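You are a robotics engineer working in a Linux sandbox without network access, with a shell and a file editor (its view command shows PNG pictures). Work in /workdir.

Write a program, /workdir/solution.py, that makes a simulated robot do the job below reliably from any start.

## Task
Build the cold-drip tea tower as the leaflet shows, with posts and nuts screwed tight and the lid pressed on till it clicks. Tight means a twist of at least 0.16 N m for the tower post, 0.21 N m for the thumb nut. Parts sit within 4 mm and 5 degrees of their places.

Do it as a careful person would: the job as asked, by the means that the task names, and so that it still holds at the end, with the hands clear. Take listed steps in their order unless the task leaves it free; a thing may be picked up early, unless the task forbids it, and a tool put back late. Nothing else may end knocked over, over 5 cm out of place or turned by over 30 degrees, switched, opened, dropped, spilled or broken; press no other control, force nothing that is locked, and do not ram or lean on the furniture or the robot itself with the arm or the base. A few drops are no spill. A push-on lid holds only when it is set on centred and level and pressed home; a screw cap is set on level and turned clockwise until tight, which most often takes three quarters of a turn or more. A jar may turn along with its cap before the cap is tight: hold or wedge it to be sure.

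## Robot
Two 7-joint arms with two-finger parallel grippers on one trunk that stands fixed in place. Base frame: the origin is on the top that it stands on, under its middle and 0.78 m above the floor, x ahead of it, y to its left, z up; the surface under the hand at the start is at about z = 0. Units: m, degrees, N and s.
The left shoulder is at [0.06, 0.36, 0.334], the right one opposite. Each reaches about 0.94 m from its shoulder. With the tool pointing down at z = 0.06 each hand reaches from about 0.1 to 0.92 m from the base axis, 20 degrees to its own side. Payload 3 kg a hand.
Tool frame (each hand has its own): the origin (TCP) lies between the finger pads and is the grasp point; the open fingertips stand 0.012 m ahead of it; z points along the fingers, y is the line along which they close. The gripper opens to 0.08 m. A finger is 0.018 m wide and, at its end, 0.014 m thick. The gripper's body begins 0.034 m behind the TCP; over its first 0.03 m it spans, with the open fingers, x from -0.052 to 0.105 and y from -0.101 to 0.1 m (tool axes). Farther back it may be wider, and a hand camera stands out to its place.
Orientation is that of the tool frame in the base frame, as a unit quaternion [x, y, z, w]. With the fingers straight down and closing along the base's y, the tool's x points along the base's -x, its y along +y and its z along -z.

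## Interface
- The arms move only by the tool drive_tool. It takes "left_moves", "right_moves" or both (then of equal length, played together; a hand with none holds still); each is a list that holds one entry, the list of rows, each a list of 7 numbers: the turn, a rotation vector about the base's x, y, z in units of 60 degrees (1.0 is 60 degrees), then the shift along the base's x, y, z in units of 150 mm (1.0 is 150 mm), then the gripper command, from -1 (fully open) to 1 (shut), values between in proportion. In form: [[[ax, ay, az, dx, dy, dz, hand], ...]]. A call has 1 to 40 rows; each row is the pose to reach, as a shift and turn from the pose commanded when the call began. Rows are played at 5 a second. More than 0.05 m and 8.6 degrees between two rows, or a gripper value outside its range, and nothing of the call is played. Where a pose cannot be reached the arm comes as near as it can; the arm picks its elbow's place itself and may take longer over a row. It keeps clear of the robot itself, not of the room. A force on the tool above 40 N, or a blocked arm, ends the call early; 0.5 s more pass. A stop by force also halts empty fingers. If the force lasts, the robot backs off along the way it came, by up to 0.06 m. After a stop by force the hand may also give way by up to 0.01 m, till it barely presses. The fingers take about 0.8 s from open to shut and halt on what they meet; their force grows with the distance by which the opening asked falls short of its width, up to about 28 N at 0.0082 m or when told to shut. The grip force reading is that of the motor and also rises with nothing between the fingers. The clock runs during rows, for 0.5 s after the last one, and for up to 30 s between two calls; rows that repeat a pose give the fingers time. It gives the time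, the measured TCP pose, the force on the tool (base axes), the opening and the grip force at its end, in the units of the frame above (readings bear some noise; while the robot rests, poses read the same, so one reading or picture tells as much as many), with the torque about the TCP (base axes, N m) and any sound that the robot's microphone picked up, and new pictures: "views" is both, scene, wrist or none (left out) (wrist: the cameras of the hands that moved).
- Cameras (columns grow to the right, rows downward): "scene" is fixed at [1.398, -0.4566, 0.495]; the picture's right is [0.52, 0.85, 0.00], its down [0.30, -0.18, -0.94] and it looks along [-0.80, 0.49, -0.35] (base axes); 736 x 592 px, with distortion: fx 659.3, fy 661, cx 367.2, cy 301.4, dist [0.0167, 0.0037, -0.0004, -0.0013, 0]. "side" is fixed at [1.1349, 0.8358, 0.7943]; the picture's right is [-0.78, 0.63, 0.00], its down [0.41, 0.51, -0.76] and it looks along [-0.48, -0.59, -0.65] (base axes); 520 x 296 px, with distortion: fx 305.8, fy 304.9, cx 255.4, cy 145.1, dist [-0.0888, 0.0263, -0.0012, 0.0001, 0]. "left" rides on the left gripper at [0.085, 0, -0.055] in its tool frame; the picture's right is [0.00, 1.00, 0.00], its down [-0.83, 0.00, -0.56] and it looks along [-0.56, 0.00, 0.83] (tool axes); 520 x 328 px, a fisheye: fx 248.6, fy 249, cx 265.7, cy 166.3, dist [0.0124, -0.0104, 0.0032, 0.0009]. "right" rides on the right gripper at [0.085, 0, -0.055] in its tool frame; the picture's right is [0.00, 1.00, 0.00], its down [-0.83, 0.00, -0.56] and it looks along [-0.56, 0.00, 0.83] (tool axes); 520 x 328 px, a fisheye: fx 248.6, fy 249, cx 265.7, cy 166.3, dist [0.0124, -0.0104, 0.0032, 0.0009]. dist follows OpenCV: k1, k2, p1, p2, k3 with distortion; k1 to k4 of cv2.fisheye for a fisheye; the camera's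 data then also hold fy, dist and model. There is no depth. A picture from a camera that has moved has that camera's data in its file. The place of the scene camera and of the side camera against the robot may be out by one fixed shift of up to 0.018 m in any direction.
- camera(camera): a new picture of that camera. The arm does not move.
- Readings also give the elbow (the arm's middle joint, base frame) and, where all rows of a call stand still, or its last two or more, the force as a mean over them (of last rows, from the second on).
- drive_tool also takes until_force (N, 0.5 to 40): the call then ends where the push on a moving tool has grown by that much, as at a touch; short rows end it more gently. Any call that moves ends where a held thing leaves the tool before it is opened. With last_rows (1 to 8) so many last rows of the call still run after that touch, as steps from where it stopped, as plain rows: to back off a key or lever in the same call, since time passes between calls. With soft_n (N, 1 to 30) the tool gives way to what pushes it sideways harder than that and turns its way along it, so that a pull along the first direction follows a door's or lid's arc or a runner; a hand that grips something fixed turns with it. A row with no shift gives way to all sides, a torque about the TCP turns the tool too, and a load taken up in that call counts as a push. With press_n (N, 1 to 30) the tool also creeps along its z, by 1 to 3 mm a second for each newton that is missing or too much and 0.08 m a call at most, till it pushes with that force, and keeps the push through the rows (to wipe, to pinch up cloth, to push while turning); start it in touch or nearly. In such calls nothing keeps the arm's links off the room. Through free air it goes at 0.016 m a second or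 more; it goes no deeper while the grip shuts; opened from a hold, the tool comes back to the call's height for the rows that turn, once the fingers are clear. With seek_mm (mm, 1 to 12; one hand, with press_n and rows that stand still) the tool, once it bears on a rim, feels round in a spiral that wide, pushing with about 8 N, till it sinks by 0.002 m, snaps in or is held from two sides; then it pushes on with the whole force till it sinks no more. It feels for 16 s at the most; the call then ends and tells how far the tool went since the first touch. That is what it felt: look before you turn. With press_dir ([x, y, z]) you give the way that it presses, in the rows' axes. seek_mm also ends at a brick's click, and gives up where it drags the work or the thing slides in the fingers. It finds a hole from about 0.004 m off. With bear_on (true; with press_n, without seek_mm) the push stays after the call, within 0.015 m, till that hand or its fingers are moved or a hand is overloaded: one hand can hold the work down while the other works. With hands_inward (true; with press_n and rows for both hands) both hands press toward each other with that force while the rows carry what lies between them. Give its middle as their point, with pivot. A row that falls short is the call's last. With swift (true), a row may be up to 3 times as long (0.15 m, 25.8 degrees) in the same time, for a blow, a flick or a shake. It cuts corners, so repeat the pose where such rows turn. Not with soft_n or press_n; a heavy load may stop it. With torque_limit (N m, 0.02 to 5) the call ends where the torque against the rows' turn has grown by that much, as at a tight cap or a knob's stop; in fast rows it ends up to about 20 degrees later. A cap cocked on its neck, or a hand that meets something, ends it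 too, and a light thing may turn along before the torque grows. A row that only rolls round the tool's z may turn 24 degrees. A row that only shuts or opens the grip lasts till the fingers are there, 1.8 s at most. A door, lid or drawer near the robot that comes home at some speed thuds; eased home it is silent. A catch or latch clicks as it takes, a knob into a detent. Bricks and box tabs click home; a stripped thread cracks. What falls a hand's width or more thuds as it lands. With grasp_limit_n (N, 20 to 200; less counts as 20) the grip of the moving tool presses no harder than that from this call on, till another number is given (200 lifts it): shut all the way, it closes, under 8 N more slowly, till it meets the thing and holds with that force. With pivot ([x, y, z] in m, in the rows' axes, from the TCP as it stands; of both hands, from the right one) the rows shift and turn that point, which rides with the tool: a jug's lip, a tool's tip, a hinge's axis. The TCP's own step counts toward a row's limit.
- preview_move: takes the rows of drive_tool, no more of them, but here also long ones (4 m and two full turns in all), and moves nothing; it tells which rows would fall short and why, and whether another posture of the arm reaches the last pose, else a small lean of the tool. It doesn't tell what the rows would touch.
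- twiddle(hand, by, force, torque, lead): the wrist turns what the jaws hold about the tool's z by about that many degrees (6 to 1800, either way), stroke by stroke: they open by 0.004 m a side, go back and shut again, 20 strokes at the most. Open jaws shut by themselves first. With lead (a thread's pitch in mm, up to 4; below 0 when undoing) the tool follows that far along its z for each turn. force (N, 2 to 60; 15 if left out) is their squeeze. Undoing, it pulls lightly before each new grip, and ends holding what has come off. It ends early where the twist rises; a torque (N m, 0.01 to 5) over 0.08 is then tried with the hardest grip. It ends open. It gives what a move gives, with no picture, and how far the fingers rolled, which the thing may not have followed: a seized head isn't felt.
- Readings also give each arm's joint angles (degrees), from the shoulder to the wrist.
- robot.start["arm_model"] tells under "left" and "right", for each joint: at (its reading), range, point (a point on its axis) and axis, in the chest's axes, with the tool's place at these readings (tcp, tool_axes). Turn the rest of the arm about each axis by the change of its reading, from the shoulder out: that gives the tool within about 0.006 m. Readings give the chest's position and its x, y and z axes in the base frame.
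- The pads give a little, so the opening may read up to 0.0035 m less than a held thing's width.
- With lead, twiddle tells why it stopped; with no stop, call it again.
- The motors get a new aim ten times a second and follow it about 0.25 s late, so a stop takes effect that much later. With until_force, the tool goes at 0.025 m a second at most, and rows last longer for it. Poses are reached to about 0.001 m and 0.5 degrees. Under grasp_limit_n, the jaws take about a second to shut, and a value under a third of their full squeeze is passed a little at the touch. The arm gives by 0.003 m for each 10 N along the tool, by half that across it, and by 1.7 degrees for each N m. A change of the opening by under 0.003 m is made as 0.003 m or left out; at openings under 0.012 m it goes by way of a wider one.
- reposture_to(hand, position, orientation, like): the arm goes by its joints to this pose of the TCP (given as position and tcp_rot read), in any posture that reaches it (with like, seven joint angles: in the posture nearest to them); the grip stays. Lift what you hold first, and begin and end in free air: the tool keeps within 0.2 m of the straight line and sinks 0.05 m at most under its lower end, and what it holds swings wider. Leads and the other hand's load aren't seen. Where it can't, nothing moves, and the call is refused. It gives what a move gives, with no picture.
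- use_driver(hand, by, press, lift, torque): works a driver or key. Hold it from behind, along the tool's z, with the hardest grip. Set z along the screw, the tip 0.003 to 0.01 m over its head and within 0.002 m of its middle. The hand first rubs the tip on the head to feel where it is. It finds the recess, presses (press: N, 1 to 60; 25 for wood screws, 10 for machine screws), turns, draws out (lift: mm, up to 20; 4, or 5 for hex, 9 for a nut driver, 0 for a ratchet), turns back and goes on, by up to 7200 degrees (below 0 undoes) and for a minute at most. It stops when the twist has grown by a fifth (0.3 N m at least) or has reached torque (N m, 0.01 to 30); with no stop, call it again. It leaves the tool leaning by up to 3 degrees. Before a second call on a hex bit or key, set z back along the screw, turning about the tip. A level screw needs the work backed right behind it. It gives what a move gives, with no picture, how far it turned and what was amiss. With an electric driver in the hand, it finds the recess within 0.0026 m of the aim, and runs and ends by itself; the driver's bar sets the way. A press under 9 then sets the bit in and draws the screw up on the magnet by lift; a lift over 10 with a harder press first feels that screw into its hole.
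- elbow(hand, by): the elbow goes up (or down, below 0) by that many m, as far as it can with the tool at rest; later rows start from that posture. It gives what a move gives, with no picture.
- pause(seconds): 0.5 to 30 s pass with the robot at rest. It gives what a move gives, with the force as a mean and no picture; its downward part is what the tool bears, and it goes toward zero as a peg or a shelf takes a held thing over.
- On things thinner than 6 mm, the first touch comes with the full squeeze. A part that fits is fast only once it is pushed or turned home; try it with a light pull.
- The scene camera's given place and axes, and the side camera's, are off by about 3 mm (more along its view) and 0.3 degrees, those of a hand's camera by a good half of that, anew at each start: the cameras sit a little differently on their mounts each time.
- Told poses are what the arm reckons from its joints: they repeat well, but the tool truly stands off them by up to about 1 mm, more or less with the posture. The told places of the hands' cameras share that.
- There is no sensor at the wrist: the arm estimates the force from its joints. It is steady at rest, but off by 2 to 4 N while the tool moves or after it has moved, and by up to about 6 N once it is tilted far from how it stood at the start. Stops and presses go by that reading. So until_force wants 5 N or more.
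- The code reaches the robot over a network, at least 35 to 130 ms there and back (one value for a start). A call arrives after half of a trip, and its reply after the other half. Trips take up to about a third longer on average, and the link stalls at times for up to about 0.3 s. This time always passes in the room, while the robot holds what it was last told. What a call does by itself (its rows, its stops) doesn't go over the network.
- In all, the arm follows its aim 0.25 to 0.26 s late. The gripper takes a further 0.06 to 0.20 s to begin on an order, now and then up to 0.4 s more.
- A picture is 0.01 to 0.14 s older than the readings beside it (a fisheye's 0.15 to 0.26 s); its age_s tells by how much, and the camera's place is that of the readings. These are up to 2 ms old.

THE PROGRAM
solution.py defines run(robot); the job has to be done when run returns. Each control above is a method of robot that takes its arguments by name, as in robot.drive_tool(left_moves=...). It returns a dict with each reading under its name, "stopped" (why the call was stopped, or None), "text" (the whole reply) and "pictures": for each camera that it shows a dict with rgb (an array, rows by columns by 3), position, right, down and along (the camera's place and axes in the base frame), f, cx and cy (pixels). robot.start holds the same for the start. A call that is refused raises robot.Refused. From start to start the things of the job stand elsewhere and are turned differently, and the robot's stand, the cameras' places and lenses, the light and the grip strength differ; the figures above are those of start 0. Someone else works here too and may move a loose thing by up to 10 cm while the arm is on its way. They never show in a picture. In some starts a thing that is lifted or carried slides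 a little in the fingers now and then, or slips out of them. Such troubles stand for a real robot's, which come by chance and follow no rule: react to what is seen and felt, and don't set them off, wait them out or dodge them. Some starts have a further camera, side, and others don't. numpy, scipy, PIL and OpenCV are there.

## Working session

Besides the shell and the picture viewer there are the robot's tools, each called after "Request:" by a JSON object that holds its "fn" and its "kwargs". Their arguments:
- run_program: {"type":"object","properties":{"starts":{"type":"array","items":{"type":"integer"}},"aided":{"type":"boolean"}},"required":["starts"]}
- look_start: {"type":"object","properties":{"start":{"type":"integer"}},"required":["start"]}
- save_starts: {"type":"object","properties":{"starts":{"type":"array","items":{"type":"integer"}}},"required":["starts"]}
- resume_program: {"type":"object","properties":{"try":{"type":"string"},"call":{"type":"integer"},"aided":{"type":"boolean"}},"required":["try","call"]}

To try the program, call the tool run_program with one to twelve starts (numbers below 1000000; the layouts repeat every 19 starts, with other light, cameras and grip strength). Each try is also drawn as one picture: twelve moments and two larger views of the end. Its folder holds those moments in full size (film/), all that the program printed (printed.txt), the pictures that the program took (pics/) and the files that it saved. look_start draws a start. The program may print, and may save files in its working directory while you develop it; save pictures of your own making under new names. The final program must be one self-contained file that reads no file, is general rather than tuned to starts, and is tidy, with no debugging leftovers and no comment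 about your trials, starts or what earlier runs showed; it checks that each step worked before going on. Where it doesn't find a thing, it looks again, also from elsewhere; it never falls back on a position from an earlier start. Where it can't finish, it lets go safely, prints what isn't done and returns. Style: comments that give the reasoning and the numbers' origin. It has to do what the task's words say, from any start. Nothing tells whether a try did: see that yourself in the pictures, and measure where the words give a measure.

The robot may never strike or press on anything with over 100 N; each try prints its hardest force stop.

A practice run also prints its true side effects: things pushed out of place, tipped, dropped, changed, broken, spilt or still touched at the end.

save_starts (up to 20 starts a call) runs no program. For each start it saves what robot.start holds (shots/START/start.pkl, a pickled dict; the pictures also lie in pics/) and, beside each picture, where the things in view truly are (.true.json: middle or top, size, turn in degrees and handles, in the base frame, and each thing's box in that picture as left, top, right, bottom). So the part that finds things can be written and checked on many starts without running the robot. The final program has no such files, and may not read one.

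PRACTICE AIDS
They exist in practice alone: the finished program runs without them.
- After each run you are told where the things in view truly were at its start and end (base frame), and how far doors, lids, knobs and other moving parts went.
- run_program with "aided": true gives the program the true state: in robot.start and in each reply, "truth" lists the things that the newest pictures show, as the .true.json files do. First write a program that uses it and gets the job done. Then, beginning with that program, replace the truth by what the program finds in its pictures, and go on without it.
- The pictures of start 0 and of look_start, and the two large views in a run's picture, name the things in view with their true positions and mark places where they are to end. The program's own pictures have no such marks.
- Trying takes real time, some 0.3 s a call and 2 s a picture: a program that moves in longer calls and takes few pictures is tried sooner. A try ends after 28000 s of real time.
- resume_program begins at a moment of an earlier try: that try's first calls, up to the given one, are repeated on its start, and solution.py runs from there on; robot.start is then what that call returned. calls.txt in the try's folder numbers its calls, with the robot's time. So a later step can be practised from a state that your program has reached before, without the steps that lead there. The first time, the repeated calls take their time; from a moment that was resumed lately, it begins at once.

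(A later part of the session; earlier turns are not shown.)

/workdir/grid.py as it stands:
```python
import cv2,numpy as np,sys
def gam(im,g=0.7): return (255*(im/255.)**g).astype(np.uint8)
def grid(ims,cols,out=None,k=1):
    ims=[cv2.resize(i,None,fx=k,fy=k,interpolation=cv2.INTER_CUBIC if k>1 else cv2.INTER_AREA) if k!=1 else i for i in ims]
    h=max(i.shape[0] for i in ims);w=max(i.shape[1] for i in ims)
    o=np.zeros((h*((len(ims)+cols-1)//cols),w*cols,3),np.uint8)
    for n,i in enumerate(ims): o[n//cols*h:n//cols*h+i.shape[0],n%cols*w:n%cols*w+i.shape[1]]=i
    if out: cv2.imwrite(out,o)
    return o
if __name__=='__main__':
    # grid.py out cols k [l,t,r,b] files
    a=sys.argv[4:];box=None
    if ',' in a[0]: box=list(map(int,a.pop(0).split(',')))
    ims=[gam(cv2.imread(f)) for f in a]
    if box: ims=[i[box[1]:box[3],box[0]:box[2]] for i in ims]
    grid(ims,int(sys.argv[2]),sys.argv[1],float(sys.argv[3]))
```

```bash
cd /workdir && cat src/h_handling.py src/i_tower.py; cat mock.py; cat devhook.py; cat build.sh
```

```text
# ---------------------------------------------------------------- picking up and setting down

Grip = namedtuple("Grip", "width pose fits")    # pose: of the tool, in the part's frame
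Plan = namedtuple("Plan", "cost arm grip stance")


def grips(width, height, pitches, fits=True, x=0):
    """Grips (sizes in mm) with the tool pitched either way; those that fit may go onto the tower."""
    return [Grip(width / 1000, tool_pose((x / 1000, 0, height / 1000), 0, signed), fits)
            for pitch in pitches for signed in sorted({pitch, -pitch})]


# The fingertips stand 12 mm past the grip's height. Pitched grips reach farther, and they
# set a toppled vessel upright. Shelves are held off their middle, which lets a post rise
# into the gap between the hand's body and its camera.
GRIPS = {
    POST: grips(14, 193, [0]) + grips(14, 183, [30], False) + grips(22.5, 80, [60, 75, 90], False),
    CARAFE: grips(55, 58, [0, 20, 35]) + grips(55, 54, [60], False) + grips(55, 40, [90], False),
    FUNNEL: grips(57, 28, [0, 15, 30, 45]),
    PALE_SHELF: grips(58, 15, [0], x=-41) + grips(58, 17, [0, 15, 30], False),
    CHAMBER: grips(52, 64, [0, 20, 35, 50, 65]) + grips(52, 50, [80, 90, 100]),
    STONE: grips(11.5, 42, [0]) + grips(11.5, 36, [15, 30, 45], False),
    SPREADER: grips(54, 20, [0, 15, 30, 45]),
    DARK_SHELF: grips(58, 15, [0]) + grips(58, 17, [15, 30, 45], False),
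    NUT: grips(28, 15, [0]) + grips(28, 17, [15, 30, 45], False),
    TANK: grips(58, 96, [0, 20, 35, 50, 65]) + grips(58, 65, [90]) + grips(58, 45, [90]),
    LID: grips(17.5, 29, [0]) + grips(17.5, 32, [15, 30, 45], False),
}

# Where a part goes: its foot's place on its support; how far above that it may first touch;
# how far above it the part still stands when the hand lets go; and whether it then slides home.
Seat = namedtuple("Seat", "support place entry proud slides", defaults=(0.0, False))

TOUCH = 6           # the least push that stands out from the force estimate's error of up to 4 N
PECKS = [np.zeros(3)] * 2 + [radius * apply(turn(angle * EZ), EX)     # the chamfers take up 1.2 mm
                             for radius, step in ((0.0016, 60), (0.003, 45)) for angle in range(0, 360, step)]


def goal_of(seat):
    return seat.support.pose @ seat.place


def gape(grip):
    """The opening that takes the fingers round a part with 9 mm to spare on each side."""
    return min(grip.width + 0.018, WIDE_OPEN)


def onto(part, goal):
    """The least motion that takes a part to a goal, given that it looks the same turned."""
    if part.shape.is_round:
        return shift(*(goal - part.pose)[:3, 3]) @ turn(swing(part.pose[:3, 2], goal[:3, 2]), part.pose[:3, 3])
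    return max(goal @ spins(part.shape) @ inverse(part.pose), key=np.trace)


class Handler(Bench):
    """A bench whose arms carry parts from place to place."""

    def landing(self, arm, shape, hold, seat, obstacles, opening):
        """The stance in which a part held so is let go on its seat."""
        tools = shift(z=seat.proud) @ goal_of(seat) @ spins(shape) @ inverse(hold)
        threaded = seat.proud and not seat.slides
        return arm.stance(tools, obstacles, opening, max(seat.entry - seat.proud + 0.035, 0.06),
                          stroke(goal_of(seat)[:3, 3]) if threaded else ())

    def plan(self, part, seat, fitting):
        """The cheapest hand and grip that take a part to a seat in one go, or None."""
        around, others = Obstacles([*self.loose, *self.tower, part]), self.obstacles(without=[part])
        best = None
        for grip, arm in product(GRIPS[part.shape], self.arms):
            if grip.fits or not fitting:
                tools = part.pose @ spins(part.shape) @ grip.pose
                level = np.abs(tools[:, 2, 1]) < 0.35       # fingers one above the other would roll the part
                pick = arm.stance(tools[level], around, gape(grip))
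                land = pick and self.landing(arm, part.shape, inverse(grip.pose), seat, others, grip.width + 0.01)
                if land and (not best or pick.cost + land.cost < best.cost - 0.5):  # earlier grips are surer
                    best = Plan(pick.cost + land.cost, arm, grip, pick)
        return best

    def resting_places(self, part):
        """Seats where a part can wait for another hand or grip: in the block, or on bare table."""
        others = [thing for thing in self.loose + self.tower if thing is not part]
        for block in (thing for thing in others if thing.shape is BLOCK):
            for place in BLOCK_SEATS.get(part.shape, ()):
                there = Thing(part.shape, block.pose @ place)
                if not any(overlap(there, thing) for thing in others if thing is not block):
                    yield Seat(block, place, BLOCK_TOP - place[2, 3])
        if part.shape not in VESSELS:       # they don't stand on their nozzles
            chart = self.chart
            room = cv2.distanceTransform(chart.bare * chart.table * chart.clear_of(others), cv2.DIST_L2, 3)
            spots = chart.ground[::20, ::20][room[::20, ::20] * chart.CELL > part.shape.radius + 0.03]
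            stretch = np.max([np.linalg.norm(spots - arm.linkage.shoulder, axis=1) for arm in self.arms], 0)
            way = np.linalg.norm(spots - part.middle, axis=1)
            for spot in spots[np.argsort(np.maximum(stretch, 0.75) + way / 4)[:12]]:
                yield Seat(Thing(None, shift(*spot)), np.eye(4), 0.003)

    def relay(self, part, seat):
        """Bring a part to a place from where one of the hands can fit it."""
        for rest in self.resting_places(part):
            if self.plan(Thing(part.shape, goal_of(rest)), seat, fitting=True):
                plan = self.plan(part, rest, fitting=False)
                if plan:
                    self.pick(part, plan)
                    self.set_down(plan.arm, rest)
                    self.let_go(plan.arm)
                    return
        raise Failed(f"no hand can get the {part.name} to its place")

    def pick(self, part, plan):
        """Grip and lift a part. It is looked at twice on the way down, since it may have been moved."""
        arm = plan.arm
        self.use(arm)
        arm.travel(plan.stance, self.obstacles(), 0.08)
        grasp = inverse(part.pose) @ plan.stance.tool
        just_over = max(part.cloud()[:, 2].max() + 0.018 - plan.stance.tool[2, 3], 0.02)
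        views = []
        for rise in (0.08, min(just_over, 0.06)):
            arm.move(shift(z=rise) @ part.pose @ grasp, opening=gape(plan.grip))
            views.append(arm.look())
            self.locate(part, views, freedom(part))
        arm.move(shift(z=rise) @ part.pose @ grasp)
        arm.lower(part.pose @ grasp)
        arm.set_fingers(0)
        if not -0.0045 < arm.opening - plan.grip.width < 0.003:     # the pads give by up to 3.5 mm
            raise Failed(f"the fingers did not close on the {part.name}")
        off_centre = apply(inverse(arm.tool), apply(part.pose, grasp[:3, 3]))[1]
        arm.load, arm.hold = part, shift(y=-off_centre) @ inverse(arm.tool) @ part.pose
        arm.move(shift(z=0.06) @ arm.tool, speed=0.06)
        self.measure_hold(arm, arm.look())

    def measure_hold(self, arm, view):
        """See how the load sits: between flat pads it can slide, and pivot about the line that joins them."""
        part, (x, y, z, tcp) = arm.load, arm.tool[:3].T
        screens = self.screens(part)
        modes = np.kron(np.eye(2), arm.tool[:3, :3]) * (0.002, 0.001, 0.002, 0.3, 2, 0.3)
        side = spaced(-0.012, 0.012, 0.0015)
        slips = lattice(side, side) @ (x, z)
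        tried = [part.moved(turn(pivot * y, tcp)) for pivot in (*range(-10, 11), *range(-100, 101, 4))]
        tried.sort(key=lambda thing: -slide([thing], [view], slips, screens))
        tried = [part.moved(np.eye(4))] + tried[:3]
        for thing in tried:
            fit([thing], [view], modes, screens, (4, 3, 2, 1.5), tcp)
            judge(thing, [view], screens)
        tried[0].match *= 1.15      # most often nothing has slipped
        best = max(tried, key=lambda thing: thing.match)
        if best.match < SEEN:
            raise Failed(f"the {part.name} is not seen in the fingers")
        part.pose, part.match, arm.hold = best.pose, best.match, inverse(arm.tool) @ best.pose

    def check_load(self, arm, seat, views=()):
        """Measure the load and its support in one picture, so that the camera's own error drops out."""
        view = arm.look()
        self.measure_hold(arm, view)
        if seat.support in self.tower:
            self.locate_tower([*views, view])
        elif seat.support in self.loose:
            self.locate(seat.support, [view], STANDING)

    def set_down(self, arm, seat):
        """Carry the load to a seat and lower it there by touch; where it catches, try again beside."""
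        part, obstacles = arm.load, self.obstacles(without=[arm.load])
        stance = self.landing(arm, part.shape, arm.hold, seat, obstacles, arm.opening + 0.01)
        if not stance:
            raise Failed(f"the {part.name} cannot be set down as it sits in the fingers")
        arm.travel(stance, obstacles, seat.entry - seat.proud + 0.03)

        def over(height, aside=np.zeros(3)):
            return shift(*aside) @ onto(part, shift(z=height) @ goal_of(seat)) @ arm.tool

        views = []
        if part.shape in SHELVES:       # a shelf hides the tower from straight above
            for side in (-0.09, 0.09):
                arm.move(over(seat.entry + 0.035, side * arm.tool[:3, 1]))
                views.append(arm.look())
        arm.move(over(seat.entry + 0.03), over(seat.entry + 0.012))
        self.check_load(arm, seat, views)
        for aside in PECKS:
            arm.move(over(seat.entry + 0.006), over(seat.entry + 0.003, aside), speed=0.05)
            overshoot = 0 if seat.slides else 0.002
            arm.drive(arm.way(over(seat.proud - overshoot, aside), speed=0.012), until_force=TOUCH)
            self.check_load(arm, seat, views)
            high = part.pose[2, 3] - goal_of(seat)[2, 3] - seat.proud
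            if high < 0.0025 and tilt_of(part.pose) < 4:
                return
            arm.move(shift(z=max(seat.entry - seat.proud - high, 0) + 0.006) @ arm.tool, speed=0.05)
        raise Failed(f"the {part.name} does not go into its place")

    def let_go(self, arm):
        arm.load = None
        arm.set_fingers(min(arm.opening + 0.012, WIDE_OPEN))
        arm.move(shift(z=0.06) @ arm.tool, speed=0.1)
# ---------------------------------------------------------------- the tower

LEAD = 0.00125          # both threads are M8
ROLL, ROLLS = 23, 7     # one stroke of the wrist: rows just under the 24 degrees that a roll may take

# The leaflet's steps after the base: the part, what it sits on, where along and above
# that one's foot, and the rest of its Seat.
STEPS = (
    (POST, BASE, -POST_X, BASE_TOP, 0.014, 0.0055),
    (POST, BASE, POST_X, BASE_TOP, 0.014, 0.0055),
    (CARAFE, BASE, 0, 0.017, 0.004),
    (FUNNEL, CARAFE, 0, 0.046, 0.017),
    (PALE_SHELF, BASE, 0, 0.115, 0.126, 0.028, True),
    (CHAMBER, PALE_SHELF, 0, -0.010, 0.022),
    (STONE, CHAMBER, 0, 0.027, 0.045, 0.016, True),
    (SPREADER, CHAMBER, 0, 0.0645, 0.008),
    (DARK_SHELF, BASE, 0, 0.216, 0.025),
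    (NUT, BASE, -POST_X, 0.228, 0.013, 0.0055),
    (NUT, BASE, POST_X, 0.228, 0.013, 0.0055),
    (TANK, DARK_SHELF, 0, -0.014, 0.026),
    (LID, TANK, 0, 0.096, 0.008, 0.003),
)


def stroke(point, step=ROLL, count=ROLLS):
    """The motions of a clockwise stroke about the upright axis through a point, sinking with the thread."""
    return [shift(z=-LEAD * k * step / 360) @ turn(-k * step * EZ, point) for k in range(1, count + 1)]


class Builder(Handler):
    """Works through the leaflet."""

    def spin_down(self, arm, part, seat):
        """Run a part that the fingers hold from above down its thread, in strokes of the wrist."""
        width = arm.opening
        arm.drive(stroke(part.pose[:3, 3]) @ arm.tool)     # starts the thread, so that the part stands
        arm.load = None
        arm.set_fingers(width + 0.01)
        home = goal_of(seat) @ shift(*GRIPS[part.shape][0].pose[:3, 3])
        yaw = heading(-arm.tool[:3, 0]) + ROLL * ROLLS
        advance = LEAD * ROLL * ROLLS / 360
        for height in np.arange(seat.proud - advance, -2 * advance, -advance):
            start = tool_pose(home[:3, 3] + max(height, 0) * EZ, yaw)
            forth = list(stroke(home[:3, 3]) @ start)
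            back = forth[::-1] + [start]
            arm.drive(back + [start] + forth, [width + 0.01] * len(back) + [0] * (ROLLS + 1), torque_limit=0.5)
            arm.set_fingers(width + 0.01)

    def wrench(self, post):
        """Tighten a post by its octagon: on the round top the fingers slip at about 0.1 N m."""
        sweep = stroke(post.pose[:3, 3], 9, 5)
        tools = np.concatenate([post.pose @ spins(POST) @ grip.pose for grip in grips(22, 78, [56, 76])])
        obstacles = self.obstacles()
        ways = [(arm.stance(tools, obstacles, 0.04, 0.04, sweep), arm) for arm in self.arms]
        stance, arm = min((way for way in ways if way[0]), key=lambda way: way[0].cost, default=(None, None))
        if not stance:
            raise Failed("no hand can get at the post's octagon")
        self.use(arm)
        arm.set_fingers(WIDE_OPEN)
        arm.travel(stance, obstacles)
        grasp = inverse(post.pose) @ stance.tool
        arm.move(shift(z=0.03) @ stance.tool)
        self.locate_tower([arm.look()])
        arm.set_fingers(0.04)
        arm.lower(post.pose @ grasp)
        arm.set_fingers(0)
        for tool in stroke(arm.tool[:3, 3], 9, 5) @ arm.tool:
            if arm.drive(arm.way(tool), torque_limit=0.45):
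                break
        self.let_go(arm)

    def fit_part(self, shape, seat):
        parts = [thing for thing in self.loose if thing.shape is shape]
        if not parts:
            raise Failed(f"the {shape.name} is not to be seen")
        plans = [(self.plan(part, seat, fitting=True), part) for part in parts]
        plan, part = min(plans, key=lambda way: way[0].cost if way[0] else np.inf)
        if not plan:
            self.relay(part, seat)
            plan = self.plan(part, seat, fitting=True)
        if not plan:
            raise Failed(f"no hand can get the {part.name} to its place")
        arm = plan.arm
        self.pick(part, plan)
        self.set_down(arm, seat)
        if shape in (POST, NUT):
            self.spin_down(arm, part, seat)
        if shape is LID:
            arm.drive(arm.way(shift(z=-0.018) @ arm.tool, speed=0.008), until_force=26)
        self.let_go(arm)
        self.inspect(arm, part, seat)
        self.loose.remove(part)
        self.tower.append(part)
        if shape is POST:
            self.wrench(part)

    def inspect(self, arm, part, seat):
        view = arm.look()
        part.pose = onto(part, goal_of(seat)) @ part.pose
        self.locate_tower([view])
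        part.pose = onto(part, goal_of(seat)) @ part.pose
        self.locate(part, [view], LOOSE)
        print("inspect", part.name, (part.pose - goal_of(seat))[:3, 3] * 1000, tilt_of(part.pose), part.match)
        part.pose = onto(part, goal_of(seat)) @ part.pose

    def build(self):
        self.survey()
        for shape, under, x, z, *rest in STEPS:
            support = next(part for part in self.tower if part.shape is under)
            self.fit_part(shape, Seat(support, shift(x, 0, z), *rest))


def run(robot):
    Builder(robot).build()
"""kinematic dry run with true poses: python mock.py [layouts]"""
import sys,dev
from dev import *
from vis0 import truth,shot
class Mock:
    class Refused(Exception): pass
    def __init__(s,n):
        s.start=shot(n);s.st=dict(s.start);ch=frame(s.st['chest position'],s.st['chest axes'])
        s.L={h:Linkage(s.start['arm_model'][h],ch) for h in('left','right')};s.t=0;s.calls=s.pics=0;s.width=.02;s.notes=[]
    def put(s,h,q):
        T=s.L[h].tools(q[None])[0];s.st.update({h+'_position':T[:3,3],h+'_tcp_rot':Rotation.from_matrix(T[:3,:3]).as_quat(),h+'_joint angles':q,'stopped':None});s.calls+=1;return dict(s.st)
    def drive_tool(s,views=None,**kw):
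        h='left' if 'left_moves' in kw else 'right';rows=np.array(kw[h+'_moves'][0]);T=tool_of(s.st,h);q=np.array(s.st[h+'_joint angles'])
        d=np.diff(np.vstack([np.zeros(7),rows]),axis=0)
        assert len(rows)<=40 and np.abs(rows[:,6]).max()<=1 and np.linalg.norm(d[:,3:6],axis=1).max()*.15<.05 and np.linalg.norm(d[:,:3],axis=1).max()*60<24
        for r in rows:
            q,m=s.L[h].follow(q,(shift(*r[3:6]*.15)@turn(r[:3]*60,T[:3,3])@T)[None],rounds=5);q=q[0]
            if m[0]<0: s.notes.append('SHORT:'+sys._getframe(3).f_code.co_name)
        w=(1-rows[-1,6])*.04;s.st[h+'_grip_width']=w if w>.005 else s.width;s.t+=.5+.2*len(rows);s.pics+=bool(views)
        return s.put(h,q)
    def reposture_to(s,hand,like,**kw): s.t+=2.5;return s.put(hand,np.array(like))
def things_of(n):
    f=f'v/things{n}.pkl'
    if os.path.exists(f): return [Thing(SH[a],p) for a,p in pickle.load(open(f,'rb'))]
    out=[]
    for t in truth(n):
        if 'leaflet' in t['name']: out.append(Thing(LEAFLET,shift(*t['centre'][:2])@turn((t['yaw']-90)*EZ)@shift(.021)@resting(LEAFLET,60,[0])[0]))
        elif t['name']=='teapot lid': out+=[Thing(TEAPOT,shift(*t['centre'][:2])@turn(150*EZ)),Thing(BEAKER,shift(t['centre'][0]-.075,t['centre'][1]-.22))]
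        elif t['name'] in SH and SH[t['name']] in KIT+[BASE]:
            out.append(true_thing(t))
            if t['tilt']>30: out[-1].pose[2,3]=0
    a,b=sorted([t for t in out if t.shape is POST],key=lambda t:t.pose[1,3])
    return out+[Thing(BLOCK,shift(*a.pose[:2,3])@turn(heading(b.middle-a.middle)*EZ)@shift(.11))]
def go(n):
    r=Mock(n);N=r.notes;t0=time.time()
    class B(Builder):
        def survey(s):
            if s.surveys: raise RuntimeError('resurvey')
            s.surveys=1;T=things_of(n);s.loose=[t for t in T if t.shape is not BASE];s.tower=[t for t in T if t.shape is BASE]
            s.chart=c=Chart([],*IN_REACH);c.table=(c.ground[...,0]<.8).astype(np.uint8);c.bare=c.table>0
        def locate(s,*a,**k): pass
        locate_tower=measure_hold=locate
        def inspect(s,arm,part,seat): part.pose=onto(part,goal_of(seat))@part.pose
        def pick(s,part,plan):
            r.width=plan.grip.width;p=round(180-tilt_of(plan.grip.pose))
            if p or plan.cost>8: N.append(f"{part.name.split()[-1]}:{plan.arm.side[0]}{p}/{plan.cost:.0f}")
            Builder.pick(s,part,plan)
        def relay(s,part,seat): N.append('RELAY '+part.name);Builder.relay(s,part,seat)
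    Arm.look=lambda s:s.drive([s.tool],views='wrist')
    try: B(r).build()
    except (Failed,RuntimeError) as e: N.append('FAILED '+str(e))
    return f"{n} t{r.t:.0f} calls {r.calls} pics {r.pics} cpu {time.time()-t0:.0f} "+' '.join(dict.fromkeys(N))
if __name__=='__main__':
    from multiprocessing import Pool
    cv2.setNumThreads(1)
    for r in Pool(2).imap(go,[int(a) for a in sys.argv[1:]] or range(19)): print(r,flush=True)
# ==== DEV HOOK
import sys,pickle,time,traceback
LOG=[];TRUTH={};TAG=['']
np.set_printoptions(precision=4,suppress=True,linewidth=200)
cv2.setNumThreads(1)
_look=Arm.look
def _devlook(self):
    v=_look(self);p=dict(self.reply['pictures'][self.side]);p['rgb']=cv2.imencode('.png',p['rgb'])[1]
    f=sys._getframe(1);tag=[]
    while f and len(tag)<5: tag.append(f.f_code.co_name);f=f.f_back
    b=BENCH[0];v.truth=self.reply.get('truth',[]);v.n=len(LOG)
    LOG.append(0)
    with open('log.pkl','ab') as o: pickle.dump(dict(pic=p,side=self.side,tool=self.tool,opening=self.opening,mount=self.mount.copy(),truth=v.truth,tag=tag+TAG,
        things=[(t.name,t.pose.copy(),'load' if t is self.load else 'tower' if t in b.tower else 'loose') for t in b.loose+b.tower]),o)
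    return v
Arm.look=_devlook
BENCH=[];_init=Bench.__init__
def _devinit(self,robot): _init(self,robot);BENCH.append(self)
Bench.__init__=_devinit
class Spy:
    def __init__(s,r): s.r=r;s.start=r.start;s.Refused=r.Refused;s.n=0
    def __getattr__(s,k):
        def f(**kw):
            s.n+=1;r=getattr(s.r,k)(**kw);h=kw.get('hand') or ('left' if 'left_moves' in kw else 'right')
            fr=sys._getframe(1);tag=[]
            while fr and len(tag)<4:
                if fr.f_code.co_name not in('drive','_devlook'): tag.append(fr.f_code.co_name)
                fr=fr.f_back
            ex={a:b for a,b in r.items() if not a.startswith(('left_','right_','chest')) and a not in('text','pictures','truth','clock') and 'joints allow' not in a and b is not None}
            print(f"#{s.n} t{r['clock']:.0f} {'<'.join(tag)} {h[0]} {r[h+'_position']} F{r[h+'_force']} T{r[h+'_torque']} w{r[h+'_grip_width']} g{r[h+'_grip_force']} q{np.round(r[h+'_joint angles']).astype(int).tolist()} {ex or ''}",file=CALLS,flush=True)
            return r
        return f
_run=globals().get('run')
def run(robot):
    global CALLS,SPY
    CALLS=open('spy.txt','w');out=sys.stdout;sys.stdout=open('log.txt','w',buffering=1);t=time.time();SPY=Spy(robot)
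    try: (globals().get('probe') or _run)(SPY)
    except Exception: traceback.print_exc(file=sys.stdout);pass
    finally: sys.stdout=out
    print('real %.0f s'%(time.time()-t),open('log.txt').read()[-200:])
#!/bin/bash
# build.sh [extra files...] : concatenates src/*.py (+ extras) into solution.py
cd /workdir
python - "$@" <<'P'
import glob,sys
open('solution.py','w').write('\n\n'.join(open(f).read().rstrip('\n')+'\n' for f in sorted(glob.glob('src/*.py'))+sys.argv[1:]))
P
python -c "import ast;ast.parse(open('solution.py').read())" && wc -l solution.py
```

```bash
cd /workdir && cat src/c_vision.py src/d_search.py; cat dev.py
```

```text
# ---------------------------------------------------------------- pictures

def sample(image, pixels):
    """The image's values at pixel positions of any shape (..., 2)."""
    flat = pixels.reshape(-1, 2).astype(np.float32)
    rows = -(-len(flat) // 4096)        # remap takes at most 32767 columns
    if not rows:
        return np.zeros(pixels.shape[:-1] + image.shape[2:], image.dtype)
    where = np.resize(flat, (rows, min(len(flat), 4096), 2))
    values = cv2.remap(image, where, None, cv2.INTER_LINEAR)
    return values.reshape(-1, *image.shape[2:])[:len(flat)].reshape(pixels.shape[:-1] + image.shape[2:])


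def edge_field(image, faint):
    """Each pixel's edge direction as (cos, sin) of twice its angle, so that its sign drops out.

    The length goes to 1 for edges clearly stronger than faint, which makes the field
    indifferent to the light; against clutter a template scores about 0.
    """
    gx = cv2.Sobel(image, cv2.CV_32F, 1, 0, scale=1 / 8)
    gy = cv2.Sobel(image, cv2.CV_32F, 0, 1, scale=1 / 8)
    ones = np.ones(3, np.float32)
    xx, xy, yy = (gx * gx) @ ones, (gx * gy) @ ones, (gy * gy) @ ones
    return np.dstack([xx - yy, 2 * xy]) / (xx + yy + faint ** 2)[..., None]


def doubled(normals):
    x, y = normals[..., 0], normals[..., 1]
    return np.stack([x * x - y * y, 2 * x * y], -1)


class View:
    """A hand camera's picture, with where it was taken from."""
    FAINT = 3.0     # grey levels per pixel: about three times the gradient of the grain
    CONE = 62       # the fisheye's picture ends this far from its axis

    def __init__(self, picture, tool, opening, mount, load=None):
        self.tool = tool
        self.load, self.load_then = load, copy(load)
        self.hand = Thing(Shape("hand", boxes=hand_boxes(opening)[:FINGER_BOXES + 1]), tool)
        self.told = frame(picture["position"], [picture["right"], picture["down"], picture["along"]])
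        self.mount = mount      # this camera's correction, shared by all of its views
        self.focal = np.array([picture["f"], picture.get("fy", picture["f"])])
        self.centre = np.array([picture["cx"], picture["cy"]])
        self.bend = np.append(np.asarray(picture["dist"])[::-1], 1.0)
        self.image = cv2.GaussianBlur(picture["rgb"].astype(np.float32), (0, 0), 0.6)
        self.edges = edge_field(self.image, self.FAINT * np.sqrt(3))

    def paper(self):
        """This view in black and white: white where it is pale, with the print wiped off."""
        view = copy(self)
        pale = cv2.morphologyEx((paleness(self.image) > 0.3).astype(np.float32), cv2.MORPH_CLOSE, np.ones((9, 9)))
        view.image = np.dstack([100 * cv2.GaussianBlur(pale, (0, 0), 1)] * 3)
        view.edges = edge_field(view.image, self.FAINT * np.sqrt(3))
        return view

    @property
    def pose(self):
        return self.told @ self.mount

    @property
    def eye(self):
        return self.pose[:3, 3]

    def project(self, points):
        pose = self.pose
        local = (points - pose[:3, 3]) @ pose[:3, :3]
        aside = np.hypot(local[..., 0], local[..., 1]) + 1e-12
        angle = np.minimum(np.arctan2(aside, local[..., 2]), 1.5)
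        scale = angle * np.polyval(self.bend, angle ** 2) / aside
        return local[..., :2] * scale[..., None] * self.focal + self.centre

    def within(self, pixels):
        size = np.array(self.image.shape[1::-1])
        aside = np.linalg.norm((pixels - self.centre) / self.focal, axis=-1)
        return ((pixels > 3) & (pixels < size - 4)).all(-1) & (aside < np.radians(self.CONE))

    def shows(self, points, screens=()):
        """Which points are in the picture and behind neither the hand nor one of the screens."""
        shown = self.within(self.project(points)) & ~self.hand.hides(points, self.eye, grow=0.0015)
        for screen in screens:
            shown &= ~(self.load_then if screen is self.load else screen).hides(points, self.eye)
        return shown

    @cached_property
    def open_area(self):
        """1 where the picture shows the room, 0 on the hand and outside the lens's circle."""
        rows, columns = self.image.shape[:2]
        area = self.within(np.dstack(np.meshgrid(np.arange(columns), np.arange(rows)))).astype(np.uint8)
        for low, high, _ in self.hand.shape.boxes:
            for y in np.linspace(low[1], high[1], 9)[:-1]:     # in slices, as the lens bends lines
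                corners = lattice((low[0], high[0]), (y, y + (high[1] - low[1]) / 8), (low[2], high[2]))
                outline = self.project(apply(self.tool, corners)).astype(np.int32)
                cv2.fillConvexPoly(area, cv2.convexHull(outline), 0)
        return cv2.erode(area, np.ones((9, 9))).astype(np.float32)

    def outline(self, things, screens=(), spacing=3.0):
        """The things' visible edge points, about spacing pixels apart, and their normals in the picture."""
        points, tangents = [], []
        for thing in things:
            step = spacing * np.linalg.norm(thing.middle - self.eye) / self.focal[0]
            spots, along = thing.shape.edges(apply(inverse(thing.pose), self.eye), step)
            spots = apply(thing.pose, spots)
            shown = self.shows(spots, [s for s in (*things, *screens) if s is not thing])
            points.append(spots[shown])
            tangents.append(along[shown] @ thing.pose[:3, :3].T)
        points, tangents = np.concatenate(points), np.concatenate(tangents)
        along = unit(self.project(points + 1e-4 * tangents) - self.project(points))
        return points, along[:, ::-1] * (1, -1)

    def nearest_edges(self, points, normals, reach):
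        """For each point, how many pixels along its normal the likeliest edge lies, and how clear it is."""
        steps = np.arange(-np.ceil(reach) - 1.5, np.ceil(reach) + 1.6, 0.5)
        across = self.project(points)[:, None] + steps[:, None] * normals[:, None]
        beside = (normals[:, ::-1] * (1, -1))[:, None]
        profile = sum(sample(self.image, across + k * beside) for k in (-1, 0, 1)) / 3
        slope = np.linalg.norm(profile[:, 2:] - profile[:, :-2], axis=-1) / np.sqrt(3)
        before, at, after, steps = slope[:, :-2], slope[:, 1:-1], slope[:, 2:], steps[2:-2]
        clear = at ** 2 / (at ** 2 + (1.5 * self.FAINT) ** 2) * ((at >= before) & (at > after))
        best = np.arange(len(points)), np.argmax(clear * np.exp(-(steps / reach) ** 2), 1)
        bow = np.minimum(before[best] + after[best] - 2 * at[best], -1e-6)
        return steps[best[1]] + np.clip((before[best] - after[best]) / bow, -1, 1) / 4, clear[best]

    def pull(self, points, normals):
        """Pixels along the normals for each metre that the points move along x, y and z."""
        here = self.project(points)
        return np.stack([((self.project(points + 1e-5 * axis) - here) * normals).sum(1) / 1e-5
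                         for axis in (EX, EY, EZ)], 1)


# ---------------------------------------------------------------- fitting models to pictures

# How far a pose may be expected to be off: along x, y, z (m) and about them (degrees).
# The 0.7 mm in height allows for the arm's own error of up to 1 mm.
STANDING = np.array([0.02, 0.02, 0.0007, 0.05, 0.05, 10])
LOOSE = np.array([0.02, 0.02, 0.02, 15, 15, 15])
EDGE_NOISE = 1.0        # pixels; more than a single edge's scatter, as neighbours err alike


def edge_equations(view, points, normals, about, reach):
    """Weighted rows of (pixels per shift and per degree about a point) = (pixels missing)."""
    miss, clear = view.nearest_edges(points, normals, reach)
    pull = view.pull(points, normals)
    rows = np.hstack([pull, np.radians(np.cross(points - about, pull))])
    weight = np.sqrt(clear) / (1 + (2.5 * miss / reach) ** 2) / EDGE_NOISE
    return rows * weight[:, None], miss * weight


def fit(things, views, slack, screens=(), reaches=(5, 4, 3, 2, 1.5), about=None):
    """Move the things, as one rigid body, till their edges lie on those in the views.

    slack is a vector like STANDING, or a 6 x n matrix whose columns are the likely motions.
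    """
    modes = np.diag(slack) if np.ndim(slack) == 1 else slack
    about = things[0].middle if about is None else about
    used = np.zeros(modes.shape[1])
    for reach in reaches:
        outlines = [(view, *view.outline(things, screens)) for view in views]
        moved = np.eye(4)
        for _ in range(2):
            rows, miss = map(np.concatenate, zip(*(
                edge_equations(view, apply(moved, points), normals, about, reach)
                for view, points, normals in outlines)))
            rows = rows @ modes
            change = np.linalg.solve(rows.T @ rows + np.eye(len(used)), rows.T @ miss - used)
            used += change
            step = modes @ change
            moved = shift(*step[:3]) @ turn(step[3:], about) @ moved
            about = about + step[:3]
        for thing in things:
            thing.pose = moved @ thing.pose


def calibrate(things, views):
    """Correct one camera's mount, from its views of standing things from several sides.

    A camera that sits off its place shows a thing off to another side for each turn of the
    hand, whereas the thing stays put; that it stands on the table gives the camera's height.
    """
    mount = views[0].mount
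    slack = np.array([0.002, 0.002, 0.003, 0.2, 0.2, 0.2])      # the mounts' stated scatter
    used = np.append(mount[:3, 3], turn_between(np.eye(4), mount)) / slack
    for reach in (5, 4, 3, 2, 2, 1.5, 1.5):
        normal, wanted = np.eye(6), -used
        for thing in things:
            fit([thing], views, STANDING, things, reaches=(reach,))
            own, camera, miss = [np.eye(6)], [np.zeros((6, 6))], [-np.eye(6)[2] * thing.pose[2, 3] / STANDING[2]]
            for view in views:
                rows, missing = edge_equations(view, *view.outline([thing], things), thing.middle, reach)
                turns = rows[:, 3:] + np.radians(np.cross(thing.middle - view.eye, rows[:, :3]))
                own.append(rows * STANDING)
                camera.append(-np.hstack([rows[:, :3] @ view.pose[:3, :3], turns @ view.pose[:3, :3]]) * slack)
                miss.append(missing)
            own, camera, miss = map(np.concatenate, (own, camera, miss))
            camera -= own @ np.linalg.lstsq(own, camera)[0]     # leave out what moving the thing explains
            normal += camera.T @ camera
            wanted = wanted + camera.T @ miss
        used = used + np.linalg.solve(normal, wanted)
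        mount[:] = shift(*(used * slack)[:3]) @ turn((used * slack)[3:])


def agreement(things, views, shifts=np.zeros((1, 3)), screens=(), spacing=3.0):
    """For each shift of the things, the share of their outline that the views bear out."""
    total, count = np.zeros(len(shifts)), 10      # a few points alone prove nothing
    for view in views:
        points, normals = view.outline(things, screens, spacing)
        found = sample(view.edges, view.project(points + shifts[:, None]))
        total += np.einsum("spk,pk->s", found, doubled(normals))
        count += len(points)
    return total / count


def slide(things, views, shifts, screens=()):
    """Move the things by that one of the shifts which agrees best; gives the agreement."""
    scores = agreement(things, views, shifts, screens, spacing=5.0)
    for thing in things:
        thing.pose = shift(*shifts[np.argmax(scores)]) @ thing.pose
    return scores.max()


def level_shifts(reach, step):
    side = spaced(-reach, reach, step)
    return lattice(side, side, [0.0])


def colours(thing, views, screens=()):
    """The median colour that the views show on each of the thing's materials."""
    found = {}
    for stuff, patch in thing.shape.patches.items():
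        points = apply(thing.pose, patch)
        seen = np.concatenate([sample(view.image, view.project(points[view.shows(points, (thing, *screens))]))
                               for view in views])
        if len(seen) >= 5 * len(views):
            found[stuff] = np.median(seen, 0)
    return found


# Each material's log(red / green) and log(blue / green) in the hand cameras, and the
# difference that counts as half a match: about twice what light and colour cast make.
TINTS = {"wood": ((0.28, -0.70), (0.20, 0.40)), "red wood": ((0.54, -0.50), (0.22, 0.35)),
         "light wood": ((0.10, -0.46), (0.20, 0.30)), "brass": ((0.20, -1.20), (0.25, 0.60)),
         "glass": ((-0.08, -0.22), (0.20, 0.30)), "steel": ((0.0, -0.22), (0.25, 0.35)),
         "white": ((0.02, -0.22), (0.20, 0.30))}
SEEN = 0.22     # the least agreement for a thing to count as seen; clutter gives about 0.1


def likeness(colour, stuff):
    middle, spread = TINTS[stuff]
    tint = np.log((colour[..., ::2] + 2) / (colour[..., 1:2] + 2))
    return 1 / (1 + (((tint - middle) / spread) ** 2).sum(-1) ** 2)


def paleness(colour):
    """1 on paper and glass, 0 on wood."""
    return likeness(colour, "glass") * np.clip(colour[..., 1] / 50, 0, 1)
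# ---------------------------------------------------------------- finding things on the table

class Chart:
    """Several views laid over each other on level planes above a patch of the table.

    An outline is sharp only on the plane at its own height, where all views agree on it;
    reflections and things of another height smear out.
    """
    CELL = 0.002

    def __init__(self, views, low, high):
        xs, ys = (np.arange(a, b, self.CELL) for a, b in zip(low, high))
        self.ground = np.dstack([*np.meshgrid(xs, ys), np.zeros((len(ys), len(xs)))])
        self.views, self.corners = views, (low, high)
        self.fields = {}

    def layers(self, z):
        """Each view's picture of the plane at height z, and a weight that favours steep, near sight."""
        rows, columns = self.ground.shape[:2]
        coarse = cv2.resize(self.ground, (columns // 3, rows // 3)) + z * EZ
        for view in self.views:
            ray = view.eye - coarse
            steep = np.clip(unit(ray)[..., 2], 0, 1) ** 3 / np.linalg.norm(ray, axis=-1)
            pixels, steep = (cv2.resize(a.astype(np.float32), (columns, rows))
                             for a in (view.project(coarse), steep))
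            yield (cv2.remap(view.image, pixels, None, cv2.INTER_LINEAR),
                   cv2.remap(view.open_area, pixels, None, cv2.INTER_NEAREST) * steep)

    def edges(self, z):
        level = round(z / 0.004)
        if level not in self.fields:
            total, weights = 0, 0.2
            for image, weight in self.layers(level * 0.004):
                total = total + edge_field(image, 2.5 * View.FAINT) * weight[..., None]
                weights = weights + weight
            self.fields[level] = total * (self.table / weights)[..., None]
        return self.fields[level]

    def matches(self, z, points, tangents):
        """For each cell, how well a level outline at height z, centred there, is borne out."""
        cells = np.round(points[:, :2] / self.CELL).astype(int)
        half = np.abs(cells).max()
        kernel = np.zeros((2 * half + 1, 2 * half + 1, 2), np.float32)
        np.add.at(kernel, (cells[:, 1] + half, cells[:, 0] + half), -doubled(tangents) / len(points))
        return sum(cv2.filter2D(self.edges(z)[..., k], -1, kernel[..., k], borderType=cv2.BORDER_CONSTANT)
                   for k in (0, 1))

    def colour(self, z):
        """The plane's colour, taken from the darker views: a glint on the table is in few of them."""
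        total, weights = 0, 1e-9
        for image, weight in self.layers(z):
            weight = weight / (image.sum(2) / 100 + 0.3) ** 2
            total, weights = total + image * weight[..., None], weights + weight
        return cv2.GaussianBlur(total / weights[..., None], (0, 0), 2)

    def best(self, poses, scores, count):
        """The likeliest of the poses shifted along the table, given a chart of scores for each; 2 cm apart."""
        top, which = -np.inf, 0
        for index, score in enumerate(scores):
            top, which = np.maximum(top, score), np.where(score > top, index, which)
        rows, columns = np.nonzero((top >= cv2.dilate(top, np.ones((21, 21)))) * self.table)
        return [shift(*self.ground[rows[k], columns[k]]) @ poses[which[rows[k], columns[k]]]
                for k in np.argsort(-top[rows, columns])[:count]]

    def by_edges(self, shape, poses, count):
        """Where the edges that a shape shows from above are borne out, in layers up to 0.12 m."""
        def score(pose):
            points, tangents = shape.edges(apply(inverse(pose), EZ), 0.002)
            points, tangents = apply(pose, points), unit((tangents @ pose[:3, :3].T)[:, :2])
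            layer = np.round(points[:, 2] / 0.008)
            return sum(np.mean(part) * self.matches(points[part, 2].mean(), points[part], tangents[part])
                       for part in (layer == k for k in range(16)) if np.mean(part) > 0.1)
        return self.best(poses, map(score, poses), count)

    def by_patch(self, image, footprint, yaws, count):
        """Where an image of the table is brighter on a footprint than in the 2.4 cm around it."""
        def score(pose):
            cells = np.round(apply(pose, footprint)[:, :2] / self.CELL).astype(int)
            half = np.abs(cells).max() + 15
            inside = np.zeros((2 * half + 1, 2 * half + 1), np.float32)
            inside[cells[:, 1] + half, cells[:, 0] + half] = 1
            inside = cv2.morphologyEx(inside, cv2.MORPH_CLOSE, np.ones((7, 7)))
            around = cv2.dilate(inside, cv2.getStructuringElement(cv2.MORPH_ELLIPSE, (25, 25))) - inside
            return cv2.filter2D(image.astype(np.float32), -1, inside / inside.sum() - around / around.sum())
        poses = [turn(yaw * EZ) for yaw in yaws]
        return self.best(poses, map(score, poses), count)

    @cached_property
    def bare(self):
        """True where the table itself shows: it is redder than all but the dark shelf."""
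        colour = self.colour(0) + 2
        return colour[..., 0] > 1.3 * colour[..., 1]

    @cached_property
    def table(self):
        """1 within the table's rim; on the robot's side it goes on to the end of the chart."""
        solid = cv2.morphologyEx(self.bare.astype(np.uint8), cv2.MORPH_OPEN, np.ones((5, 5)))
        rims = cv2.findContours(solid, cv2.RETR_EXTERNAL, cv2.CHAIN_APPROX_SIMPLE)[0]
        if not rims:
            raise Failed("the table is not to be seen")
        rim = max(rims, key=cv2.contourArea)
        return cv2.fillConvexPoly(0 * solid, cv2.convexHull(np.vstack([rim, rim * np.int32([0, 1])])), 1)

    def clear_of(self, things):
        """0 under the things, 1 elsewhere."""
        clear = np.ones(self.ground.shape[:2], np.uint8)
        for thing in things:
            cells = (thing.cloud() - self.ground[0, 0])[:, :2] / self.CELL
            cv2.fillConvexPoly(clear, cv2.convexHull(cells.astype(np.int32)), 0)
        return clear

    def blackness(self, z):
        """1 where the table's brown is missing; red less blue is not changed by a white glint."""
        red, _, blue = np.moveaxis(self.colour(z), 2, 0)
        brown = (red - blue) / np.median((red - blue)[self.bare])
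        return np.clip(1.5 - 2 * brown, 0, 1) * (red > 0) * self.table


def spins(shape):
    """The turns about its own axis that leave a shape looking the same."""
    return np.array([turn(yaw * EZ) for yaw in range(0, 360, 10 if shape.is_round else 180)])


def resting(shape, tilt, yaws):
    """Poses of a thing that touches the table at that tilt, with its middle over the origin."""
    pose = turn(tilt * EY) @ shift(z=-shape.height / 2)
    pose = shift(z=-apply(pose, shape.cloud)[:, 2].min()) @ pose
    return [turn(yaw * EZ) @ pose for yaw in yaws]


def freedom(thing):
    """How a thing on the table may be off: shelves lean on their rest, toppled things on anything."""
    toppled = thing.shape.is_round and tilt_of(thing.pose) > 1
    return LOOSE if toppled or thing.shape in SHELVES else STANDING


def nearest_views(thing, views, count=6):
    corners = thing.cloud()[::len(thing.shape.cloud) // 12]
    return sorted(views, key=lambda v: -v.shows(corners).mean() / np.linalg.norm(v.eye - thing.middle))[:count]


def judge(thing, views, screens=()):
    """Rate the thing's pose by its edges, and by its colours, which can halve the rating."""
    tints = [likeness(colour, stuff) for stuff, colour in colours(thing, views, screens).items()]
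    thing.match = agreement([thing], views, screens=screens)[0] * (1 + np.prod(tints)) / 2


def settle(guess, views):
    """Fit a guess from the chart to the pictures and rate it."""
    views = nearest_views(guess, views)
    rough = guess.shape in SHELVES or tilt_of(guess.pose) > 1
    fit([guess], views, freedom(guess), reaches=(9, 7, 6, 5, 4, 3, 2, 1.5) if rough else (4, 3, 2))
    judge(guess, views)
    if guess.shape.is_round and rough:      # a toppled thing that floats is a chance match
        guess.match *= 0.5 + 0.5 / (1 + (guess.cloud()[:, 2].min() / 0.008) ** 4)
    return guess


def overlap(a, b):
    """Whether two guesses claim the same spot of the table."""
    plans = sorted((thing.cloud()[:, :2] for thing in (a, b)), key=len)
    return np.mean(cKDTree(plans[1]).query(plans[0])[0] < 0.006) > 0.5


def choose(guesses, wanted, known):
    """Give each wanted shape its best guess, the surest first, on a spot that is still free."""
    wanted, chosen = list(wanted), []
    for guess in sorted(guesses, key=lambda g: -g.match):
        rivals = [thing for thing in (*known, *chosen)
                  if not (thing.shape is BLOCK and guess.shape in BLOCK_SEATS)]
        if guess.match > SEEN and guess.shape in wanted and not any(overlap(guess, r) for r in rivals):
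            wanted.remove(guess.shape)
            chosen.append(guess)
    return chosen


def scenery(chart):
    """The leaflet, by the outline of its paper, and the teapot, which hardly shows an edge, by its colour."""
    paper = Chart([view.paper() for view in chart.views], *chart.corners)
    paper.table = cv2.erode(chart.table, np.ones((15, 15)))     # the floor beyond the rim is pale too
    places = paper.by_edges(LEAFLET, resting(LEAFLET, LEAFLET_LEAN, range(-60, 61, 2)), 6)
    leaflet = max((settle(Thing(LEAFLET, pose), paper.views) for pose in places), key=lambda t: t.match)
    place, = chart.by_patch(chart.blackness(0.06), TEAPOT.cloud, range(0, 180, 10), 1)
    return [leaflet, Thing(TEAPOT, place)]


def upright_guesses(chart, shape):
    poses = resting(shape, 0, [0] if shape.is_round else range(0, 180, 4))
    if shape in SHELVES:        # they lie on the table, on a 12 mm rest, or between the two
        poses = shift(z=0.008) @ poses
    return [Thing(shape, pose) for pose in chart.by_edges(shape, poses, 6 if shape.is_round else 3)]


def toppled_guesses(chart, shape, sure):
    """A lying post shows long edges; lying glass shows few, so every pale patch is tried in every pose."""
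    if shape is POST:
        places = chart.by_edges(POST, resting(POST, 90, range(0, 360, 5)), 5)
        return [Thing(POST, pose) for pose in places]
    guesses = []
    pale = paleness(chart.colour(0.025)) * chart.table * chart.clear_of(sure)
    for place, tilt in product(chart.by_patch(pale, CARAFE.cloud, [0], 6), TOPPLED[shape]):
        tried = [Thing(shape, place @ pose) for pose in resting(shape, tilt, range(0, 360, 15))]
        views = nearest_views(tried[0], chart.views, 4)
        guesses += sorted(tried, key=lambda thing: -slide([thing], views, level_shifts(0.024, 0.003)))[:2]
    return guesses


def search(chart, wanted, known):
    """Find things of the wanted shapes: on the table, in the parts block, or toppled."""
    shapes = list(dict.fromkeys(wanted))
    guesses = [settle(guess, chart.views) for shape in shapes for guess in upright_guesses(chart, shape)]
    for block in [thing for thing in (*known, *choose(guesses, [BLOCK], known)) if thing.shape is BLOCK]:
        guesses += [settle(Thing(shape, block.pose @ turn(yaw * EZ) @ seat), chart.views)
                    for shape in shapes for seat in BLOCK_SEATS.get(shape, ()) for yaw in (0, 180)]
    sure = [thing for thing in choose(guesses, wanted, known) if thing.match > 2 * SEEN]
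    for shape in shapes:
        if shape in TOPPLED and sum(thing.shape is shape for thing in sure) < wanted.count(shape):
            guesses += [settle(guess, chart.views) for guess in toppled_guesses(chart, shape, known + sure)]
    return choose(guesses, wanted, known)
"""offline helpers: from dev import *"""
import os;os.environ["OMP_NUM_THREADS"]=os.environ["OPENBLAS_NUM_THREADS"]="1"
import glob,pickle,json,time
for f in sorted(glob.glob('/workdir/src/*.py')): exec(compile(open(f).read(),f,'exec'))
from grid import grid,gam
np.set_printoptions(precision=4,suppress=True,linewidth=170)
SH={s.name:s for s in list(globals().values()) if isinstance(s,Shape)}
def tool_of(st,h):
    T=np.eye(4);T[:3,:3]=Rotation.from_quat(st[h+'_tcp_rot']).as_matrix();T[:3,3]=st[h+'_position'];return T
def true_thing(t):
    s=SH[t['name']];return Thing(s,shift(*t['centre'])@turn(t['yaw']*EZ)@shift(0,0,-t['size'][2]/2))
def load_survey(d):
    L=pickle.load(open(d+'/survey.pkl','rb'));M={'left':np.eye(4),'right':np.eye(4)}
    V=[View(st['pictures'][h],tool_of(st,h),st[h+'_grip_width'],M[h]) for st in L for h in M if h in st['pictures']]
    T={(t['name'],tuple(np.round(t['centre'],2))):t for st in L for t in st['truth'] if 'centre' in t}
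    return V,list(T.values())
def draw(v,things,k=3,crop=True,screens=(),pad=12):
    im=cv2.resize(gam(v.image.clip(0,255))[...,::-1],None,fx=k,fy=k,interpolation=cv2.INTER_CUBIC)
    if not things: return im
    u=(v.project(v.outline(things,screens)[0])+.5)*k-.5
    for p in np.round(u).astype(int): im[p[1]:p[1]+1+(k>2.5),p[0]:p[0]+1+(k>2.5)]=(255,0,255)
    if crop and len(u):
        a=np.maximum(u.min(0).astype(int)-int(pad*k),0);b=u.max(0).astype(int)+int(pad*k);im=im[a[1]:b[1],a[0]:b[0]]
    return im
def tiles(ims,cols,size,out='/workdir/v/a.png'):
    grid([cv2.resize(i,None,fx=size/max(i.shape[:2]),fy=size/max(i.shape[:2]),interpolation=cv2.INTER_AREA) for i in ims],cols,out)
def report(found,T):
    o=[]
    for th in found:
        c=[t for t in T if th.name in t['name']]
        t=min(c,key=lambda t:np.linalg.norm(t['centre']-th.middle)) if c else None
        e='?' if t is None else ','.join('%d'%round(x) for x in (th.middle-t['centre'])*1000)+(' T%d/%d'%(tilt_of(th.pose),t['tilt']) if max(t['tilt'],tilt_of(th.pose))>1 else '')
        o.append(f"{th.name.split()[-1][:4]} {th.match*100:.0f} [{e}]")
    return '; '.join(o)
def load_log(d):
    out=[];M={}
    with open('/workdir/runs/'+d+'/log.pkl','rb') as f:
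        while True:
            try: e=pickle.load(f)
            except EOFError: break
            M.setdefault(e['side'],np.eye(4))[:]=e['mount']
            p=dict(e['pic'],rgb=cv2.imdecode(e['pic']['rgb'],1));v=View(p,e['tool'],e['opening'],M[e['side']])
            v.n=len(out);v.side,v.tag,v.truth,v.opening=e['side'],e['tag'],[t for t in e['truth'] if 'centre' in t],e['opening']
            v.things=[Thing(SH[n],p) for n,p,_ in e['things']];v.load=None;v.tower=[]
            for t,(_,_,k) in zip(v.things,e['things']):
                if k=='load': v.load=t;v.load_then=copy(t)
                if k=='tower': v.tower.append(t)
            out.append(v)
    return out
```

```bash
cd /workdir && ./build.sh devhook.py
```

```text
1559 solution.py
```

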